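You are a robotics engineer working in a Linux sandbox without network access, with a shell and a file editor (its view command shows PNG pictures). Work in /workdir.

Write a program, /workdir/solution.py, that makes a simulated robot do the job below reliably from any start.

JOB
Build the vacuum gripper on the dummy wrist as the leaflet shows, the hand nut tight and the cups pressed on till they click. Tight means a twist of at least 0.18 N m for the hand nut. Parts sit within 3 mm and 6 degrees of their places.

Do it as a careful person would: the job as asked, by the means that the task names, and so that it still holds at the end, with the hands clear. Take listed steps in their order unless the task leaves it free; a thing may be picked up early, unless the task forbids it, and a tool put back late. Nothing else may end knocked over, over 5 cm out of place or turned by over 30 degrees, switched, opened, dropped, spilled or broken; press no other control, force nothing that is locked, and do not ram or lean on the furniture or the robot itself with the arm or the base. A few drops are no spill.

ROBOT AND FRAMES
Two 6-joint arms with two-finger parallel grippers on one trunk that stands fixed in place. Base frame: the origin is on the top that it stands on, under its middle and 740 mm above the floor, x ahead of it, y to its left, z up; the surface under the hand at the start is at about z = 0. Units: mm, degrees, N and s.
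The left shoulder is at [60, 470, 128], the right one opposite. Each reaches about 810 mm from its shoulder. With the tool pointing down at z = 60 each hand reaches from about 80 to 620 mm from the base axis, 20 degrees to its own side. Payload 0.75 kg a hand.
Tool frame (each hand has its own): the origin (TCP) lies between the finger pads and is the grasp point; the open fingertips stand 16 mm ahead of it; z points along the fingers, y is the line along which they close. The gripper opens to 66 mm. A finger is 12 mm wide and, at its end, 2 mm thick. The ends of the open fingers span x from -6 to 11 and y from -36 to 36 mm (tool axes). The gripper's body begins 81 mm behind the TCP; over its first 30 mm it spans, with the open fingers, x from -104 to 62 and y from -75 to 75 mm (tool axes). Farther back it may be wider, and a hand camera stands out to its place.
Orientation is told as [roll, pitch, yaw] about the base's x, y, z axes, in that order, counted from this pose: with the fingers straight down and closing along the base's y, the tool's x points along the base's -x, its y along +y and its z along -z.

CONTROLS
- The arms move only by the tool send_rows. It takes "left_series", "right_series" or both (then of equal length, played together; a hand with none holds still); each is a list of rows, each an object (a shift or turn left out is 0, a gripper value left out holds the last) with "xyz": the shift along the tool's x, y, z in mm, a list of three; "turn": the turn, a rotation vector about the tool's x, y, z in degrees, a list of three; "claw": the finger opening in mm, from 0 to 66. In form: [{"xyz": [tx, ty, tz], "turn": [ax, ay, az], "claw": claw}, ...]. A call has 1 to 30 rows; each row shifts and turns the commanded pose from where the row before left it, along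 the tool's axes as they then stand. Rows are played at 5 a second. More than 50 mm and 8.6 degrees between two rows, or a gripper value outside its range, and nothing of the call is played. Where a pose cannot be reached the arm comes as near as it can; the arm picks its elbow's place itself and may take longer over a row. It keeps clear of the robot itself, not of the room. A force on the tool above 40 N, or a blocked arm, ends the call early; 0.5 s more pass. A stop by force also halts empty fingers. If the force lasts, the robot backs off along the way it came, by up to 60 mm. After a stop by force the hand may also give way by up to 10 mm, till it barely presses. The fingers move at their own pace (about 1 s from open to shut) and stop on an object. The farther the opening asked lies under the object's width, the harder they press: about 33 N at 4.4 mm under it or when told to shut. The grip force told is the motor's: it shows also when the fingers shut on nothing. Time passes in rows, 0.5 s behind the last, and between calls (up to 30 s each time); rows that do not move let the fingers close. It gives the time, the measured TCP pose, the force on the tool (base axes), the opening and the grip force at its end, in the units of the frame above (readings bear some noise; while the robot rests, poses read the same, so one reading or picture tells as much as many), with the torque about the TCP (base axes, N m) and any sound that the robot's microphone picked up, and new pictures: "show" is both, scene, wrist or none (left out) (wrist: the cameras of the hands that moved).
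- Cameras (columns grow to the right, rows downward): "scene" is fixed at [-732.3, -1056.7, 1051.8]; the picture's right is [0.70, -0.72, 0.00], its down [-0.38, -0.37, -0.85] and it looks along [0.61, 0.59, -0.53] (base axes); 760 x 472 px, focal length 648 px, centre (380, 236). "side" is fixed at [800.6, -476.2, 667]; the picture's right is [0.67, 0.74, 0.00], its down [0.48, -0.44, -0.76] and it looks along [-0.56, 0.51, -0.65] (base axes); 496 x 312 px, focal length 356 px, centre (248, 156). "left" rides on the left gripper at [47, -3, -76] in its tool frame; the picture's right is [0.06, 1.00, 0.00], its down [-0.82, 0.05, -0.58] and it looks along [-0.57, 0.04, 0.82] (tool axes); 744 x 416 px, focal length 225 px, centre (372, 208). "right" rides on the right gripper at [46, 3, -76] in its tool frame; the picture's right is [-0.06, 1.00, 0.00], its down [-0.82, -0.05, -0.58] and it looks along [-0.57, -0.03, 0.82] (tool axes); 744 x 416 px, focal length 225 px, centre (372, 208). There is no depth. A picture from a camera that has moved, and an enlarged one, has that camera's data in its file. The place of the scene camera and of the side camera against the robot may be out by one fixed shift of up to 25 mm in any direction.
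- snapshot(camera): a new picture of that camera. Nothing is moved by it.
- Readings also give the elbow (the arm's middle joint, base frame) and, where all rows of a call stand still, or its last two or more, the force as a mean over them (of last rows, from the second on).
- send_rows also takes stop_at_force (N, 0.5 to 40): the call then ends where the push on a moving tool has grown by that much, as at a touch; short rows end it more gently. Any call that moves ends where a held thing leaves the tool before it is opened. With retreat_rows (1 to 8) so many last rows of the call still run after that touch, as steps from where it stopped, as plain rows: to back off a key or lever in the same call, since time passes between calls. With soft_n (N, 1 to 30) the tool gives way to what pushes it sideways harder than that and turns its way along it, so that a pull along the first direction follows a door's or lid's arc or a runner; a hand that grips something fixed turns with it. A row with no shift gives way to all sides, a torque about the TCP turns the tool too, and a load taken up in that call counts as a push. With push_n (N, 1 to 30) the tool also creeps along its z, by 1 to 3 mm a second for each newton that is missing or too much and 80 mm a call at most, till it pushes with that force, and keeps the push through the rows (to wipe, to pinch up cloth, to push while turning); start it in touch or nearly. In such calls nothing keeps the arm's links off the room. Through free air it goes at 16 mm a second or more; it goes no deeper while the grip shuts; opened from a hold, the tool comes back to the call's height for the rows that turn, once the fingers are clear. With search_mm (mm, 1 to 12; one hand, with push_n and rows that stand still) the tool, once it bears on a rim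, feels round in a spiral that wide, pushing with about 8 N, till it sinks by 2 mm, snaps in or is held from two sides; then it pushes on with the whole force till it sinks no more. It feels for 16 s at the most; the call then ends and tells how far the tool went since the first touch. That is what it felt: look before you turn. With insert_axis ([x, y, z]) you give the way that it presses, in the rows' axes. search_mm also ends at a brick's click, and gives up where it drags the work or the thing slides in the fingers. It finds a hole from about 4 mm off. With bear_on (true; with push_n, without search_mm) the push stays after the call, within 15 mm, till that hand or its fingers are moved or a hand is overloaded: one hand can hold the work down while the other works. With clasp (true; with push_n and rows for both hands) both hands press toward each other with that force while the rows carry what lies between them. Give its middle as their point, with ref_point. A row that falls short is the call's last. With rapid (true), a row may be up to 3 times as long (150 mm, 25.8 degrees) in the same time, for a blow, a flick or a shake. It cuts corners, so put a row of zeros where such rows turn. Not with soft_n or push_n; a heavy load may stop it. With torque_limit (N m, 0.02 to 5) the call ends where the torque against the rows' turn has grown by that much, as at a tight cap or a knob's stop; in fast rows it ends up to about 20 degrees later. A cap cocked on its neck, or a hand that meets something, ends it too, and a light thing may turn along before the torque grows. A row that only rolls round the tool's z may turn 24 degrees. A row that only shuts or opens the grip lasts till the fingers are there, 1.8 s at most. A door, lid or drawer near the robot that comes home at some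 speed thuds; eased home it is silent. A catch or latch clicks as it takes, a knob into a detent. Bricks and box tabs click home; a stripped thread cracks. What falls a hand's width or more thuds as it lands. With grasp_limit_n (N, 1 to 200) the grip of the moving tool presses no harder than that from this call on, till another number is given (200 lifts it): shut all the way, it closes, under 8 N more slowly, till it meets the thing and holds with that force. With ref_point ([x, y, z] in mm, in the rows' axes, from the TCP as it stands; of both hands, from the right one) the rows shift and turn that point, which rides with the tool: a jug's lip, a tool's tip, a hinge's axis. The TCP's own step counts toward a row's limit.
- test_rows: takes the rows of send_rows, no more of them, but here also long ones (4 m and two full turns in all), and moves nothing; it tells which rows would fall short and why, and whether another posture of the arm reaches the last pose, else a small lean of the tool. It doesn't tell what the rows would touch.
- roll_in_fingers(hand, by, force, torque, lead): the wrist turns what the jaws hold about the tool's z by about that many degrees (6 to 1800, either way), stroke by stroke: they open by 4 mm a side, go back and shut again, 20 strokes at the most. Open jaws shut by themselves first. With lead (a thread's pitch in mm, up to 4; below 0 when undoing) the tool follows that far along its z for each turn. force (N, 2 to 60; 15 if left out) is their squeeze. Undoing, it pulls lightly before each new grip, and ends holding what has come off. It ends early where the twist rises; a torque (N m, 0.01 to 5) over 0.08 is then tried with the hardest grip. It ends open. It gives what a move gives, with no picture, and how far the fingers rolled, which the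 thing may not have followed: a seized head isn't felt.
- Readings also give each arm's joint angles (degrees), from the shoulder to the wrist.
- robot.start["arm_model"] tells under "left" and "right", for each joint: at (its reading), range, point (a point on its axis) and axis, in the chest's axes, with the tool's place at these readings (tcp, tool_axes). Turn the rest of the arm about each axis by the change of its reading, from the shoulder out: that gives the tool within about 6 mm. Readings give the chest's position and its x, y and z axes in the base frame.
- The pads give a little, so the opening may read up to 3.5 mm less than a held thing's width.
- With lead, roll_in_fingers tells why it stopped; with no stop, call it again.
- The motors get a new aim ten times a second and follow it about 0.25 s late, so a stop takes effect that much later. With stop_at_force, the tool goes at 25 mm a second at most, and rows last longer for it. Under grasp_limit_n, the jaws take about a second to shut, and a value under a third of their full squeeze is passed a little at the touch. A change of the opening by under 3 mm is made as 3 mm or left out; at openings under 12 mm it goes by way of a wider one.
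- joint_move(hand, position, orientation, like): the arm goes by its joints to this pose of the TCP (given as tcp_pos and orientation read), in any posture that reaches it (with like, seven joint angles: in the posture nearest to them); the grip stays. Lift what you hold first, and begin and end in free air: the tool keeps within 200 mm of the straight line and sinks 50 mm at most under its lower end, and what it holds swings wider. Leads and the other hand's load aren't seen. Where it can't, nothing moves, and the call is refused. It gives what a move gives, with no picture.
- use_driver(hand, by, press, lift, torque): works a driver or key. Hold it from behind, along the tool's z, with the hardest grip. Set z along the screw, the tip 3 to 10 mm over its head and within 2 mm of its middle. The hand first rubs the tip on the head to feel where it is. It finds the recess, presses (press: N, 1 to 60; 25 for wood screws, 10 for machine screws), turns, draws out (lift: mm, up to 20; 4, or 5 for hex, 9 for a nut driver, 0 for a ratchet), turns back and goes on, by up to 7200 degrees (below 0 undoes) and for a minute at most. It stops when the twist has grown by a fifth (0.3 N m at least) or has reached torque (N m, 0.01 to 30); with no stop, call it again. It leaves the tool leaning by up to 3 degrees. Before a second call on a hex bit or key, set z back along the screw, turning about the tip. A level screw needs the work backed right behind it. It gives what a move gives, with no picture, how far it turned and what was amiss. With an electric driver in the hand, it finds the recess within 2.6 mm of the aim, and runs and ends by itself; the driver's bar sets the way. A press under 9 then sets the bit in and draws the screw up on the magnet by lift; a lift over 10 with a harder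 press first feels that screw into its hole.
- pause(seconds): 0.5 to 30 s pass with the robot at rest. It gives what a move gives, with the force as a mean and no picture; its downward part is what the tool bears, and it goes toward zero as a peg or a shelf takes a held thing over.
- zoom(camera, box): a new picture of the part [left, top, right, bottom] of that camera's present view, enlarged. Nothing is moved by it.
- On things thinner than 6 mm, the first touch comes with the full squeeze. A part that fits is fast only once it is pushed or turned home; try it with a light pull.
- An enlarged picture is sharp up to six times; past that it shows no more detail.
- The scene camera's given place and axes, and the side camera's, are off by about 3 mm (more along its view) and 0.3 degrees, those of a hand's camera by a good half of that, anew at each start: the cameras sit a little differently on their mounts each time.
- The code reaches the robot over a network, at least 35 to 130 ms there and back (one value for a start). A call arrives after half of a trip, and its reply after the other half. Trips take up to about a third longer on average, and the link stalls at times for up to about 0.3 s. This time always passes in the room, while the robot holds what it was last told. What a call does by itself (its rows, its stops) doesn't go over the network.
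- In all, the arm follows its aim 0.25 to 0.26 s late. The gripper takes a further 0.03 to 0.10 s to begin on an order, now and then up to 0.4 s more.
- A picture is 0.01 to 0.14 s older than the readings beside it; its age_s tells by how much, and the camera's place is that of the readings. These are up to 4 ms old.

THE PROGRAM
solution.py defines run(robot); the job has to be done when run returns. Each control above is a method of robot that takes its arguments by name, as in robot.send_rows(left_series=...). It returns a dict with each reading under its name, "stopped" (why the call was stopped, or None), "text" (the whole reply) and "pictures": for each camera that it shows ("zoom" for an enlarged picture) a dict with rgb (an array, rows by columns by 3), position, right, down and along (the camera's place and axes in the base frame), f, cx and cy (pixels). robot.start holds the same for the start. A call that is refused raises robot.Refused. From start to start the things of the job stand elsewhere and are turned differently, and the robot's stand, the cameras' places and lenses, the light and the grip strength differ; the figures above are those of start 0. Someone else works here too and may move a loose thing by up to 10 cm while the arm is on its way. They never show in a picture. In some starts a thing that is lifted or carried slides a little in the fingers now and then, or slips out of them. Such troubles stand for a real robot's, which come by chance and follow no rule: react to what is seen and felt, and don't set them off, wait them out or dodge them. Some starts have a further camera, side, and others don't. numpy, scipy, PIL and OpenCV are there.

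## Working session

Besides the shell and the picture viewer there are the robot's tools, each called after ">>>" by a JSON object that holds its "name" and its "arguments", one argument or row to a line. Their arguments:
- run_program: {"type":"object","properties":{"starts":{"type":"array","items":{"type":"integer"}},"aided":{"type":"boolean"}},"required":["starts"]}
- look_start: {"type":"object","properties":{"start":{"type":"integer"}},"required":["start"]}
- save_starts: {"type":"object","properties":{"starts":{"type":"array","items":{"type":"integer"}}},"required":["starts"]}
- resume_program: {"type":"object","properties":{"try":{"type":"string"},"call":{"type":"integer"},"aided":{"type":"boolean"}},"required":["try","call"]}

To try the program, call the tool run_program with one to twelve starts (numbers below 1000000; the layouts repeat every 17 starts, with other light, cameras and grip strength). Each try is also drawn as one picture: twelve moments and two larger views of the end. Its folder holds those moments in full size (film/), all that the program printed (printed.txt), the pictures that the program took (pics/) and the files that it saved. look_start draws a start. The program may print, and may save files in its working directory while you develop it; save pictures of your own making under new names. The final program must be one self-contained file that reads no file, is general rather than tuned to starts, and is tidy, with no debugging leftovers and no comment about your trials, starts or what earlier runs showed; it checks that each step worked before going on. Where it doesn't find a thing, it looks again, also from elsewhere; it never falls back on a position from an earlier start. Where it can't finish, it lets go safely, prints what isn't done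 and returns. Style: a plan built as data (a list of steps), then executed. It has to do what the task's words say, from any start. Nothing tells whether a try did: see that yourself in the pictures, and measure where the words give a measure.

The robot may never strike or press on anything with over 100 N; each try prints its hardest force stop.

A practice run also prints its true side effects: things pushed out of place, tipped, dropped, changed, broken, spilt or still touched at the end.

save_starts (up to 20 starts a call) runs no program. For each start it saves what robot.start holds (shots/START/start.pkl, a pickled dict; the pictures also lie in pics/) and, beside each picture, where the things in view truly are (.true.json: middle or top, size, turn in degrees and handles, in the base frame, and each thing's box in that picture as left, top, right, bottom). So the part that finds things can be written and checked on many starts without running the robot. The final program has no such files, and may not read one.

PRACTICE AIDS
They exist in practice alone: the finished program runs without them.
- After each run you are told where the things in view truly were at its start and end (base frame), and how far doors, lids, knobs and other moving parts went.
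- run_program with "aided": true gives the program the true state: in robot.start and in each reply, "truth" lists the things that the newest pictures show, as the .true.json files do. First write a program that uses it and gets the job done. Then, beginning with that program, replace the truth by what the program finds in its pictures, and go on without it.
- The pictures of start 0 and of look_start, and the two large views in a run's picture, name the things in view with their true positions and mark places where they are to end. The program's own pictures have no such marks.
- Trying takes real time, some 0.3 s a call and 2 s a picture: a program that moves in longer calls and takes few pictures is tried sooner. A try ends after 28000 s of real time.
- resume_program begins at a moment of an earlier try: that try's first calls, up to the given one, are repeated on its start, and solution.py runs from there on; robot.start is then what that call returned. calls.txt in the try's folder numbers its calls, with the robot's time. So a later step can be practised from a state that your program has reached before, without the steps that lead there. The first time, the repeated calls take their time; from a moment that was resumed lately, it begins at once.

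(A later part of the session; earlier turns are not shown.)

```bash
cd /workdir; cat dev/p4_arm.py
```

```text
# ---------------------------------------------------------------- where the hands truly are

class Reckoning:
    """A Kalman filter for what the readings miss, with the dummy wrist as its landmark.

    For each arm: lasting joint offsets, offsets that go with the posture, and the camera's shift on its mount.
    """

    LASTING = (1.5, 1.5, 1.5, 4.0, 3.0, 3.0)
    PASSING = (0.15, 0.25, 0.25, 0.3, 0.3, 0.2)
    FIRST = {"left": 0, "right": 15}

    def __init__(self):
        self.x = np.zeros(33)
        self.P = np.diag(np.square(2 * (self.LASTING + self.PASSING + (1.2, 1.2, 1.2)) + (100.0, 100.0, 30.0)))
        self.last = {}

    def offsets(self, side, x=None):
        own = (self.x if x is None else x)[self.FIRST[side]:]
        return own[:6] + own[6:12]

    def mount_shift(self, side, x=None):
        return shift(*(self.x if x is None else x)[self.FIRST[side] + 12:][:3])

    def camera(self, arm, q, x=None):
        return forward(arm.side, q + self.offsets(arm.side, x)) @ self.mount_shift(arm.side, x) @ arm.mount

    def wrist(self, x=None):
        return standing(*(self.x if x is None else x)[30:])

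    def observe(self, arm, view, shape, fit, level=None):
        """Learn from the fitted wrist, or from a part that stands upright at that level; False if it cannot be."""
        passing = np.arange(6, 12) + self.FIRST[arm.side]
        travel = np.linalg.norm((view.q - self.last.get(arm.side, view.q)) * (1, 1, 1, 1, 1, 0.3))
        fade, noise = np.ones(33), np.zeros(33)
        fade[passing] = math.exp(-0.01 - travel / 80)
        noise[passing] = (1 - fade[passing] ** 2) * np.square(self.PASSING)
        noise[30:] = 0.01
        start, P = self.x * fade, self.P * np.outer(fade, fade) + np.diag(noise)

        middle = shift(z=shape.middle)
        seen = inv(view.T) @ fit.X @ middle
        upright = standing(fit.X[0, 3], fit.X[1, 3], yaw_of(fit.X), level or 0.0)
        rows = np.arange(6) if level is None else np.arange(2, 5)

        def misfit(x):
            expected = self.wrist(x) if level is None else upright
            return twist(inv(expected @ middle) @ self.camera(arm, view.q, x) @ seen)[rows]

        sight = np.r_[0.003 * inv(seen)[:3, 3], 0, 0, 0]
        R = (3 * fit.covariance + np.outer(sight, sight) + np.diag([0.01] * 3 + [0.01] * 3))[np.ix_(rows, rows)]
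        for P in (P, 8 * P) if level is None and fit.score > 0.78 else (P,):
            x = start
            for _ in range(3):
                H = slopes(misfit, x)
                surprise = H @ (x - start) - misfit(x)
                spread = np.linalg.inv(H @ P @ H.T + R)
                x = start + P @ H.T @ spread @ surprise
            if surprise @ spread @ surprise < 80:
                break
        else:
            return False
        self.x, self.P, self.last[arm.side] = x, P - P @ H.T @ spread @ H @ P, view.q
        view.T = self.camera(arm, view.q)
        fit.X = view.T @ seen @ inv(middle)
        return True


# ---------------------------------------------------------------- moving an arm

STIFFNESS = np.array([0.75, 4.6, 4.0, 0.18, 0.65, 0.18])  # of the joints, N m per degree
# how far a reading stays off the command while its joint turns forward, and backward
LAG = np.array([[-0.12, 0.25, 0.1, -0.15, 0.0, -0.05], [0.18, 1.6, 0.95, 0.15, 0.45, 0.2]])


class Trouble(Exception):
    """A step did not go as planned."""


def raised(side, T, height):
    """The pose lifted by that height, clear of the arm's foot and leaning as far as the reach asks for; or None."""
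    out = (T[:3, 3] - SHOULDER[side]) * (1, 1, 0)
    at = T[:3, 3] + height * UP + unit(out) * np.clip(140 - np.linalg.norm(out), 0, 0.8 * abs(height))
    for lean in range(0, 46, 3):
        lifted = pose(rotation(unit(np.cross(out, UP)) * lean) @ T[:3, :3], at)
        q = inverse(side, lifted)
        if q is not None and q[2] > JOINT_RANGE[2, 0] + 4 and q[4] < JOINT_RANGE[4, 1]:
            return lifted
    return None


class Arm:
    """One arm: keeps track of its command and makes up for the friction of its joints."""

    def __init__(self, robot, side, reckoning):
        self.robot, self.side, self.reckoning = robot, side, reckoning
        self.sag = np.zeros(6)
        self.held, self.in_hand, self.clicked = None, None, False
        self.take(robot.start)
        self.aim = self.at_rest()
        view = View(robot.start["pictures"][side])
        self.mount = inv(forward(side, self.q)) @ view.T
        self.focal, self.centre, self.size = view.f, view.centre, np.array([view.w, view.h], float)

    def take(self, reply):
        self.reply, side = reply, self.side
        rot = Rotation.from_euler("xyz", reply[side + "_orientation"], degrees=True).as_matrix()
        self.q = inverse(side, pose(rot @ TOOL_DOWN, reply[side + "_tcp_pos"]))
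        self.gap = reply[side + "_finger_gap"]
        self.squeezing = reply[side + "_finger_force"] > 5
        self.force = np.array(reply[side + "_contact_force"])
        sounds = "".join(line for line in reply.get("text", "").splitlines() if line.startswith("heard"))
        self.clicked |= "snap" in sounds or "click" in sounds
        return reply

    @property
    def T(self):
        return forward(self.side, self.q + self.reckoning.offsets(self.side))

    @property
    def lens_pose(self):
        """The camera in the tool frame."""
        return self.reckoning.mount_shift(self.side) @ self.mount

    def hand(self):
        """The fingers as something that hides things from the camera."""
        return hand_shape(round(self.gap)), self.T

    def dip(self, T):
        """How far the load hangs below the tool at that pose."""
        return T[2, 3] - apply(T @ self.in_hand, self.held.kind.shape.cloud)[:, 2].min() if self.held else 0.0

    def reading_for(self, T):
        q = None if T is None else inverse(self.side, T)
        if q is None:
            raise Trouble("a pose is out of reach")
        return q - self.reckoning.offsets(self.side)

    def lags(self, q):
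        """The forward and backward lag in this posture: the shoulder's grows with the reach."""
        reach = np.linalg.norm((links(self.side, q)[1] - SHOULDER[self.side])[:2])
        return LAG + self.sag + np.outer((0.0017, 0.0043), np.eye(6)[1]) * (reach - 400)

    def at_rest(self):
        """The command under which the arm stays where it is."""
        return self.q - self.lags(self.q).mean(0)

    def rows(self, aims, pace):
        rows, q = [], self.aim
        for aim in aims:
            n = max(1, math.ceil(np.abs(aim - q).max() / (7.0 * pace)))
            while True:
                poses = [forward(self.side, q + (aim - q) * k / n) for k in range(n + 1)]
                steps = [twist(inv(a) @ b) for a, b in zip(poses, poses[1:])]
                if all(np.linalg.norm(s[:3]) < 45 * pace and np.linalg.norm(s[3:]) < 8.2 * pace for s in steps):
                    break
                n += 1
            rows += [{"xyz": s[:3].tolist(), "turn": s[3:].tolist()} for s in steps]
            q = aim
        return rows

    def send(self, rows, **options):
        return self.take(self.robot.send_rows(**{self.side + "_series": rows}, **options))

    def command(self, aims, pace=1.0, **options):
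        """Play these joint commands one after the other."""
        rows = self.rows(aims, pace)
        self.aim = aims[-1]
        for k in range(0, len(rows), 30):
            if self.send(rows[k:k + 30], **options)["stopped"]:
                why = self.reply["stopped"]
                self.rest()
                raise Trouble("the move was stopped: %s" % why)

    def follow(self, readings, pace=1.0, free=True, **options):
        """Take the joints through these readings, leading each by its friction."""
        aims, q, lag, way = [], self.q, self.q - self.aim, np.zeros(6)
        for goal in readings:
            moving = np.abs(goal - q) > 0.02
            way = np.where(moving, np.sign(goal - q), way)
            forward_lag, backward_lag = self.lags(goal)
            ahead = np.where(way > 0, forward_lag, np.where(way < 0, backward_lag, lag))
            if np.abs(ahead - lag).max() > 0.3:
                aims.append(q - (0.8 * ahead + 0.2 * lag))
            q, lag = np.where(moving, goal, q), ahead
            aims.append(q - lag)
        before = self.q
        self.command(aims, pace, **options)
        if np.abs(self.q - q).max() > 3.5:
            self.rest()
            raise Trouble("the arm fell short of a pose")
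        if free:
            self.sag += 0.35 * np.where((self.q - before) * way > 0.04, np.clip(self.q - q, -1.5, 1.5), 0)

    def line(self, goal, step=12.0, start=None):
        """Readings along the straight line to a pose."""
        start, last = self.T if start is None else start, self.reading_for(goal)
        distance, angle = apart(start, goal)
        n = math.ceil(max(distance, 5 * angle) / step)
        return [self.reading_for(blend(start, goal, k / n)) for k in range(1, n)] + [last]

    def slide(self, goal, step=12.0, **options):
        self.follow(self.line(goal, step), **options)

    def over(self, goal):
        return self.T[2, 3] - goal[2, 3]

    def miss(self, q, goal, frame):
        """How far frame, which rides on the tool, is at these readings from where goal puts it."""
        there, here = goal @ frame, forward(self.side, q + self.reckoning.offsets(self.side)) @ frame
        return np.r_[(here - there)[:3, 3], rotvec(here[:3, :3] @ there[:3, :3].T)]

    def sink(self, goal, heights, free=True):
        """Come down to each of these heights over a pose.

        The shoulder, which sticks most, never turns back: elbow and wrist make up for it.
        """
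        tip = self.in_hand if self.held else shift(z=FINGERTIP)
        J = slopes(lambda q: self.miss(q, goal, tip) / (1, 1, 0.5, 0.7, 0.7, 0.7), self.q)
        together = np.eye(6)[1]
        together[[2, 4]] = np.linalg.lstsq(J[:, [2, 4]], -J[:, 1], rcond=None)[0]
        for height in heights:
            there = shift(z=min(height, self.over(goal) - 1.0)) @ goal
            readings = np.array(self.line(there, 5.0))
            way = np.sign(readings[-1, 1] - self.reading_for(shift(z=1) @ there)[1])
            shoulder = self.q[1] + way * np.maximum(way * (readings[:, 1] - self.q[1]), 0.03)
            self.follow(readings + np.outer(shoulder - readings[:, 1], together), free=free)

    def lower(self, goal, careful=0.0, force=18.0):
        """Step down to a pose till something bears the load; the steps are short above the height careful."""
        short = 0
        while short < (2 if self.force[2] < force else 1) and self.over(goal) > -3:
            before = self.over(goal)
            step = 8.0 if short or 12 < before < careful else 4.0
            self.sink(goal, [before - step], free=False)
            short = short + 1 if before - self.over(goal) < 1.5 else 0

    def bear(self, T, frame, force):
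        """Stay at a pose and press straight down at frame: each joint is led by as much as it will give way."""
        q = self.reading_for(T)
        levers = np.degrees(slopes(lambda q: (forward(self.side, q) @ frame)[2:3, 3], q)[0]) / 1000
        give = -levers * force / STIFFNESS
        forward_lag, backward_lag = self.lags(q)
        aim = q + give - (backward_lag + (forward_lag - backward_lag) * np.clip(0.5 + 2 * give, 0, 1))
        self.command([aim, aim, aim], 0.12)

    def tug(self):
        """Pull lightly on the gripped part; whether it holds fast."""
        self.bear(self.T, self.in_hand, -8)
        fast = self.force[2] < -8
        self.ease()
        return fast

    def ease(self):
        self.command([self.at_rest()], 0.3)

    def settle(self, goal, frame, within, tries=3):
        """Nudge wrist and waist till frame, which rides on the tool, is over where goal puts it."""
        def miss(q):
            return np.delete(self.miss(q, goal, frame), 2) / within

        for _ in range(tries):
            off = miss(self.q)
            if np.abs(off).max() < 1:
                return
            J = slopes(miss, self.q)
            for joints in ([3, 4, 5], [0, 3, 4, 5]):
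                change = np.zeros(6)
                change[joints] = np.linalg.lstsq(J[:, joints], -off, rcond=None)[0]
                if np.abs(off + J @ change).max() < 0.7:
                    break
            self.follow([self.q + change / 2, self.q + change])

    def rise(self, height):
        """Straight up, out of whatever the hand or its load is touching."""
        clear = shift(z=min(height, 12)) @ self.T
        top = raised(self.side, self.T, height)
        self.follow(self.line(clear, 4.0) + (self.line(top, 8.0, clear) if top is not None else []), free=False)

    def press(self, force, rows, **options):
        """A call in which the tool presses straight down; afterwards it rests where it has got to."""
        self.send(rows, push_n=force, insert_axis=(self.T[:3, :3].T @ -UP).tolist(), **options)
        self.rest()

    def rest(self):
        """Give the arm a known command under which it stays where it is."""
        self.aim = self.at_rest()
        T = forward(self.side, self.aim)
        angles = Rotation.from_matrix(T[:3, :3] @ TOOL_DOWN).as_euler("xyz", degrees=True)
        self.take(self.robot.joint_move(hand=self.side, position=T[:3, 3].tolist(), orientation=angles.tolist(),
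                                        like=list(self.reply[self.side + "_joint angles"])))

    def roll(self, to, step=24.0, **options):
        """Turn the last joint to that angle; whether it was stopped on the way."""
        by = to - self.aim[5]
        n = max(1, math.ceil(abs(by) / step))
        self.aim = np.r_[self.aim[:5], to]
        stopped = self.send([{"turn": [0, 0, by / n]}] * n, **options)["stopped"]
        if stopped:
            self.rest()
        return bool(stopped)

    def twisting(self):
        """The torque with which the hand turns clockwise, as seen from behind it."""
        return -float(np.dot(self.reply[self.side + "_ft_torque"], self.T[:3, 2]))

    def claw(self, gap):
        self.send([{"claw": float(gap)}])

    def look(self, points=None, margin=8.0):
        """A picture, enlarged on these points (base frame) if any are given."""
        low, high = np.zeros(2), self.size
        if points is not None:
            near = apply(inv(self.T @ self.lens_pose), points)
            near = near[near[:, 2] > 20]
            if len(near):
                pixels = self.centre + self.focal * near[:, :2] / near[:, 2:]
                rim = margin * self.focal / np.median(near[:, 2])
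                low, high = np.clip(pixels.min(0) - rim, 0, self.size), np.clip(pixels.max(0) + rim, 0, self.size)
        size = self.size * max(((high - low) / self.size).max(), 1 / 6)
        if size[0] > 0.85 * self.size[0]:
            picture = self.robot.snapshot(camera=self.side)["pictures"][self.side]
        else:
            corner = np.clip((low + high - size) / 2, 0, self.size - size)
            picture = self.robot.zoom(camera=self.side, box=[*corner.tolist(), *(corner + size).tolist()])
            picture = picture["pictures"]["zoom"]
        view = View(picture)
        view.q = self.q = inverse(self.side, view.T @ inv(self.mount))
        view.T = self.reckoning.camera(self, view.q)
        return view
```

```bash
cd /workdir; cat dev/p6_job.py
```

```text
# ---------------------------------------------------------------- the bench: what stands where, and getting about

CARRY_HEIGHT = 190.0
SURVEY = ((230, -24), (250, -8), (270, 9), (290, 26))


def hand_at(x, y, z, yaw=0.0, lean=0.0):
    return standing(x, y, yaw, z) @ turn(y=-lean) @ pose(TOOL_DOWN)


def clearance(T, gap, cloud):
    """The room that the hand has at this pose; its body needs more than the fingers, most at the arms' feet."""
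    near = apply(inv(T), cloud[np.abs(cloud - T[:3, 3] + 90 * T[:3, 2]).max(1) < 175])
    x, y, z = apply(T, BODY.cloud).T
    feet = min(np.hypot(np.hypot(x - a, y - b), np.maximum(z - 110, 0)).min() for a, b, _ in SHOULDER.values())
    return min(hand_shape(round(gap)).distance(near), BODY.distance(near) - 5, z.min() - 5,
               np.interp(feet, (98, 118, 218), (0, 2, 102)))


def room_along(poses, gap, cloud):
    """The least room that the hand has on a way, as far as it gets."""
    room = math.inf
    for T in poses:
        room = min(room, clearance(T, gap, cloud))
        if room < 1:
            break
    return room


def climb(side, T, step=18.0, top=CARRY_HEIGHT):
    """Poses from T straight up to the carrying height."""
    height = max(top - T[2, 3], 0)
    poses = [raised(side, T, h) for h in np.linspace(0, height, math.ceil(height / step) + 1)[1:]]
    return [T] + [P for P in poses if P is not None]


def assembled(mounted):
    """The dummy wrist with these parts on it, as one shape."""
    shape = Shape(25, 2.0).add(WRIST.shape)
    for kind, x in mounted:
        shape.add(kind.shape, x, kind.seat)
    return shape


class Bench:
    def __init__(self, robot):
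        self.robot, self.reckoning = robot, Reckoning()
        self.arms = [Arm(robot, side, self.reckoning) for side in ("left", "right")]
        self.things, self.mounted, self.wrist_found, self.leaflet = [], [], False, None
        self.tint, self.busy, self.tried = {}, None, []

    def seat(self, kind, x):
        return self.reckoning.wrist() @ shift(x, 0, kind.seat)

    def build(self, mounted=None):
        return assembled(self.mounted if mounted is None else mounted), self.reckoning.wrist()

    def landmark(self, place):
        """What a part at this place has to fit, and what else may hide it: the strip has too much play to go by."""
        top = [(kind, x) for kind, x in self.mounted if kind not in (ADAPTER, STRIP)]
        shape = Shape(80, 1.0) if top else Shape(40, 1.5)
        shape.add(WRIST.shape if not top or place == 0 and (STRIP, 0) in self.mounted else STUD)
        for kind, x in top:
            shape.add(kind.shape, x, kind.seat)
        return shape, [(kind.shape, self.seat(kind, x)) for kind, x in self.mounted if (kind, x) not in top]

    def scenery(self):
        robot = [(POLE, np.eye(4))] + [(ARM_FOOT, shift(*shoulder[:2])) for shoulder in SHOULDER.values()]
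        return robot + ([(LEAFLET, self.leaflet)] if self.leaflet is not None else [])

    def obstacles(self, but=None, mounted=None):
        shapes = self.scenery() + [self.build(mounted)] + [(t.kind.shape, t.X) for t in self.things if t is not but]
        return np.vstack([apply(X, shape.cloud) for shape, X in shapes])

    def screens(self, arm, but=None):
        """What may hide a loose thing from this arm's camera."""
        return [arm.hand(), self.build()] + [(t.kind.shape, t.X) for t in self.things if t is not but and t.kind.round]

    def use(self, arm):
        """Make room for this arm."""
        if self.busy not in (None, arm):
            self.park(self.busy)
        self.busy = arm

    def park(self, arm):
        y = SHOULDER[arm.side][1]
        self.travel(arm, hand_at(270, 0.85 * y, 280, -0.04 * y))

    def travel(self, arm, goal):
        """Up, across by the joints (round the tall things if need be) and down."""
        arm.reading_for(goal)
        if np.linalg.norm((goal - arm.T)[:2, 3]) < 25 and apart(goal, arm.T)[1] < 15:
            return arm.slide(goal, 18.0)
        top = CARRY_HEIGHT + max(arm.dip(arm.T) - 40, arm.dip(goal) - 40, 0)
        up = [arm.reading_for(T) for T in climb(arm.side, arm.T, top=top)]
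        down = [arm.reading_for(T) for T in climb(arm.side, goal, top=top)[::-1]]
        tall = np.vstack([apply(X, shape.cloud) for shape, X in self.scenery()])
        offsets, best = self.reckoning.offsets(arm.side), None
        for pull in (0, 15, 30, 45):
            via = (up[-1] + down[0]) / 2 + pull * np.array([0, -1, 0.8, 0, 0.2, 0])
            across = [a + (b - a) * s for a, b in ((up[-1], via), (via, down[0])) for s in np.linspace(0, 1, 7)[1:]]
            room = min(self.room(arm, forward(arm.side, q + offsets), tall) for q in across[1:-2])
            if best is None or room > best[0]:
                best = room, via
            if room > 25:
                break
        arm.follow(up[1:] + [best[1]] + down, pace=0.9)

    def room(self, arm, T, cloud):
        room = clearance(T, arm.gap, cloud)
        if arm.held is not None:
            room = min(room, arm.held.kind.shape.distance(apply(inv(T @ arm.in_hand), cloud)))
        return room

    def hover(self, arm, at, back, z, yaw=0.0, lean=0.0):
        """Hold the hand over a spot, drawn back toward its shoulder; whether the arm can."""
        out = unit((at - SHOULDER[arm.side]) * (1, 1, 0))
        heading = math.degrees(math.atan2(out[1], out[0]))
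        T = raised(arm.side, hand_at(*(at - back * out)[:2], z, heading + yaw, lean), 0)
        tall = np.vstack([apply(X, shape.cloud) for shape, X in self.scenery()])
        if T is None or posture(arm.side, T) is None or clearance(T, 66, tall) < 15:
            return False
        self.travel(arm, T)
        return True

    # ------------------------------------------------------------ looking

    def find_wrist(self, arm):
        """Find the dummy wrist from above, with a camera whose pose is still rough."""
        for x, lean in ((250, -2), (230, -18), (280, 14), (200, -30)):
            self.travel(arm, hand_at(x, math.copysign(150, SHOULDER[arm.side][1]), 300, 0, lean))
            view = arm.look()
            self.tint.setdefault(arm.side, table_tint(view, [arm.hand()]))
            found = []
            for pixels, _ in blobs(view, self.tint[arm.side], WRIST, open_ground(view, [arm.hand()])):
                guesses = [X for z in (-15, 10) for X in guesses_from(view, pixels, WRIST, shift(z=z))]
                found.append(locate(view, WRIST.shape, guesses, 25, (30, 30, 30, 6, 6, 8), [arm.hand()]))
            for rough in sorted(found, key=lambda f: -f.score)[:2]:
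                close = arm.look(apply(rough.X, WRIST.shape.cloud), 15)
                fit = locate(close, WRIST.shape, [rough.X], 8, (20, 20, 30, 6, 6, 6), [arm.hand()])
                if fit.score < GOOD_FIT:
                    continue
                towards = self.reckoning.x[32] if self.wrist_found else 90
                fit.X = fit.X @ turn(z=180 * (abs(wrap(yaw_of(fit.X) - towards)) > 90))
                if not self.wrist_found:
                    self.reckoning.x[30:] = fit.X[0, 3], fit.X[1, 3], yaw_of(fit.X)
                if self.reckoning.observe(arm, close, WRIST.shape, fit):
                    self.wrist_found = True
                    return
        raise Trouble("the dummy wrist was not found")

    def sight_build(self, arm, view, place=0.0, reach=6.0, wide=1.0, screens=()):
        """Fit the build in this picture and correct the reckoning by it; its pose, or None."""
        (shape, others), X = self.landmark(place), self.reckoning.wrist()
        others += [arm.hand(), *screens] + ([(arm.held.kind.shape, arm.T @ arm.in_hand)] if arm.held else [])
        fit = locate(view, shape, [X], reach, wide * np.array([4, 4, 3, 1, 1, 1]), others)
        if fit.score > GOOD_FIT and self.reckoning.observe(arm, view, shape, fit):
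            return fit.X
        return None

    def sight_site(self, arm, x, screens=()):
        """The pose of the build, from a close look around this place on it."""
        shape, X = self.build()
        view = arm.look(apply(X, shape.cloud[np.abs(shape.cloud[:, 0] - x) < 60]), 8)
        seen = self.sight_build(arm, view, x, screens=screens)
        return X if seen is None else seen

    def calibrate(self):
        """Show each hand's camera the dummy wrist from several postures."""
        for arm in sorted(self.arms, key=lambda a: -abs(a.T[1, 3])):
            self.park(arm)
            arm.rest()
        for arm in self.arms:
            self.use(arm)
            self.find_wrist(arm)
            seen = 0
            for stance in ((60, 220, 0, 10), (30, 190, 70, 0), (30, 190, -70, 0), (90, 150, 0, 35), (0, 170, 0, 0)):
                if self.hover(arm, self.reckoning.wrist()[:3, 3], *stance):
                    view = arm.look(apply(self.reckoning.wrist(), WRIST.shape.cloud), 20)
                    seen += self.sight_build(arm, view, reach=25, wide=3) is not None
            if seen < 2:
                raise Trouble("the dummy wrist was not seen well enough")

    def find_leaflet(self):
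        guesses = [standing(x, y, yaw) for y in range(-350, 351, 70) for x in range(380, 621, 40)
                   for yaw in range(-24, 25, 8)]
        guesses.sort(key=lambda X: abs(X[1, 3]))
        for arm, y, lean in itertools.product(self.arms[::-1], (70, 200), (44, 34)):
            self.use(arm)
            self.travel(arm, hand_at(220, math.copysign(y, SHOULDER[arm.side][1]), 320, 0, lean))
            fit = locate(arm.look(), LEAFLET, guesses, 45, (40, 40, 6, 1, 1, 6), [arm.hand()], keep=6)
            if fit.score > 0.5:
                self.leaflet = standing(fit.X[0, 3], fit.X[1, 3], yaw_of(fit.X))
                return

    def fit_part(self, arm, view, kind, guesses, reach, spread, others, shape=None, **options):
        """Fit a part by its edges and by its colour; a bar that fits poorly is also tried one hole farther on."""
        shape, share = shape or kind.shape, COLOURS[kind.colour][-1]
        masks = [colour_mask(view, self.tint[arm.side], kind.colour, gloss) for gloss in (0, 1)]

        def judge(X):
            return min(colour_match(view, masks, shape, X, arm.hand()) / share, 1.0) if share else 1.0

        fits = [locate(view, shape, guesses, reach, spread, others, judge=judge, **options)]
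        if kind.long and 0.4 < fits[0].score < SURE_FIT:
            fits += [locate(view, shape, [fits[0].X @ shift(along)], 8, spread, others, judge=judge, **options)
                     for along in (-40, 40)]
        return max(fits, key=lambda f: f.score)

    def known(self, colour, at):
        return any(t.kind.colour == colour and np.linalg.norm((t.middle - at)[:2]) < 18 + t.kind.size[0] / 4
                   for t in self.things)

    def identify(self, arm, view, pixels, kind, reach, levels, lost):
        """Fit a thing to a patch of a picture in each way of resting at these levels; a lost one also at any slant."""
        best, close, others = Fit(None), None, self.screens(arm)
        for level, rest in itertools.product(levels, kind.rests):
            guesses = guesses_from(view, pixels, kind, rest, level)
            close = close or arm.look(apply(guesses[0], kind.shape.cloud), reach + 5)
            fit = self.fit_part(arm, close, kind, guesses, reach, (reach, reach, 5, 1.5, 1.5, 6), others, level=True)
            X = shift(z=-level) @ fit.X
            fit.score -= 0.03 * max(unrest(X, kind.nearest_rest(X)) - 5, 0)
            best = max(best, fit, key=lambda f: f.score)
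            if best.score > SURE_FIT:
                return best
        if lost:
            fit = self.fit_part(arm, close, kind, propped_guesses(view, pixels, kind, levels), reach,
                                (reach, reach, 15, 10, 10, 8), others, level=True, keep=16)
            if fit.score > max(best.score + 0.08, 0.72):
                best = fit
                best.X = fit.X @ turn(z=kind.round * math.degrees(math.atan2(-fit.X[2, 1], -fit.X[2, 0])))
        return best

    def scan(self, arm, kinds, on_build=False):
        """Add the things of these kinds that this arm's camera sees on the table and, if asked, on the build."""
        view, passed, levels = arm.look(), [self.build()], [0.0]
        if on_build:
            passed = [(kind.shape, self.seat(kind, x)) for kind, x in self.mounted if kind in kinds]
            passed += [self.build([])] * (STRIP in kinds)
            levels += [PLATE] + sorted({kind.seat + kind.size[2] for kind, _ in self.mounted if kind is not ADAPTER})
        ground = open_ground(view, [arm.hand()] + passed + self.scenery())
        for kind in kinds:
            for pixels, whole in blobs(view, self.tint[arm.side], kind, ground):
                points = on_level(view, pixels, 15)
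                if self.known(kind.colour, (points.min(0) + points.max(0)) / 2):
                    continue
                fit = self.identify(arm, view, pixels, kind, 20 if whole else 45, levels, lost=len(kinds) == 1)
                thing, needed = Thing(kind, fit.X), GOOD_FIT if whole and not on_build else 0.7
                if fit.score > needed and not self.known(kind.colour, thing.middle):
                    self.things.append(thing)
                    if kind is STRIP and fit.X[2, 3] > 7 and not any(t.kind is REST for t in self.things):
                        self.things.append(Thing(REST, fit.X @ inv(STRIP.rests[0])))

    def survey(self, kinds=KINDS, y=200, z=300):
        """Look over the table with each arm in turn, that far out on its own side."""
        for arm in sorted(self.arms, key=lambda a: a is not self.busy):
            self.use(arm)
            for x, lean in SURVEY:
                self.travel(arm, hand_at(x, math.copysign(y, SHOULDER[arm.side][1]), z, 0, lean))
                self.scan(arm, kinds)

    def search(self, kind):
        """Look for a missing part over the table, on the build, and over the table from elsewhere."""
        count = len(self.things)
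        for y, z in ((200, 300), (340, 270), (90, 270)):
            self.survey((kind,), y, z)
            if len(self.things) == count:
                self.look_round(self.busy, kind, self.reckoning.wrist()[:3, 3])
            if len(self.things) > count:
                return
        raise Trouble("no %s was found" % kind.name)

    def look_round(self, arm, kind, at):
        """Look for a thing that is not where it was, from above that spot and then from all sides of the build."""
        count, site = len(self.things), self.reckoning.wrist()[:3, 3]
        for stance in ((40, 250, 0, 10), (40, 230, 90, 10), (40, 230, -90, 10)):
            if len(self.things) == count and self.hover(arm, at, *stance):
                self.scan(arm, (kind,))
        for stance in ((110, 220, 0, 25), (0, 230, 90, 10), (0, 230, -90, 10), (-70, 230, 0, -10)):
            if len(self.things) == count and self.hover(arm, site, *stance):
                self.scan(arm, (kind,), on_build=True)

    def recheck(self, arm, thing):
        """Look closely at a thing under the hand and correct its place; whether it is still there."""
        kind, others = thing.kind, self.screens(arm, thing)
        view = arm.look(thing.cloud, 14)
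        about = shift(*thing.middle)
        guesses = [about @ turn(z=a) @ inv(about) @ thing.X for a in (0, -3, 3)[:1 if kind.round else 3]]
        fit = self.fit_part(arm, view, kind, guesses, 14, (14, 14, 5, 1.5, 1.5, 6), others, level=True)
        if fit.score < GOOD_FIT:
            return False
        level = kind.nearest_rest(fit.X)[2, 3]
        free = refine(view, kind.shape, fit.X, (5, 5, 10, 4, 4, 4), others, reaches=(0.7, 0.5))
        thing.X = fit.X
        off_plate = WRIST.shape.distance(apply(inv(self.reckoning.wrist()), thing.cloud)) > 5
        if (off_plate and free.score > GOOD_FIT and tilt_of(free.X) < 3 and abs(free.X[2, 3] - level) < 4
                and self.reckoning.observe(arm, view, kind.shape, free, level)):
            middle = apply(free.X, (0, 0, kind.shape.middle))
            thing.X = standing(*middle[:2], yaw_of(free.X), middle[2] - kind.shape.middle)
        return True

    def sight_held(self, arm):
        """Look how the part sits in the fingers: as it was taken, slid down or swung; whether it is seen there."""
        kind, X = arm.held.kind, arm.T @ arm.in_hand
        if kind.round:
            X = X @ turn(z=math.degrees(math.atan2(arm.in_hand[1, 1], arm.in_hand[1, 0])) - 90)
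        shapes = [Squashed(kind.shape, (1, y, 1)) for y in np.arange(1.0, 0.55, -0.06)] if kind is CUP else [kind.shape]
        slid = [shift(z=-down) @ X for down in (4, 8, 12)]
        swung = [X @ shift(z=kind.grip_z) @ turn(y=a) @ shift(z=-kind.grip_z) for a in range(-80, 81, 8)]
        spread, best = (3, 2, 3, 1.5, 4, 1.5), Fit(None)
        for guesses, reach, keep in (([X], 6, 3), (slid, 8, 5), (swung, 18, 6)):
            view = arm.look(apply(guesses[len(guesses) // 2], kind.shape.cloud), reach + 1)
            for shape in shapes:
                fit = self.fit_part(arm, view, kind, guesses, reach, spread, [arm.hand()], shape, keep=keep)
                best = max(best, fit, key=lambda f: f.score)
            if best.score > 0.7:
                break
        if best.score > GOOD_FIT:
            arm.in_hand = inv(arm.T) @ best.X
        return best.score > GOOD_FIT

    def sight_seated(self, arm, kind, x):
        """The pose of a part that was let go at its place, or None."""
        for stance, reach in ((None, 5), ((30, 200, 0, 10), 15), ((30, 200, 80, 10), 15), ((30, 200, -80, 10), 15)):
            if stance is None or self.hover(arm, self.seat(kind, x)[:3, 3], *stance):
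                X = self.seat(kind, x)
                view = arm.look(apply(X, kind.shape.cloud), reach + 7)
                guesses = [shift(z=z) @ X for z in np.arange(0, kind.lift if stance or kind is NUT else 1, 6)]
                rest = self.build([part for part in self.mounted if part != (kind, x)])
                fit = self.fit_part(arm, view, kind, guesses, reach, (3, 3, 5, 3, 3, 3), [arm.hand(), rest])
                if fit.score > GOOD_FIT:
                    return fit.X
        return None
```

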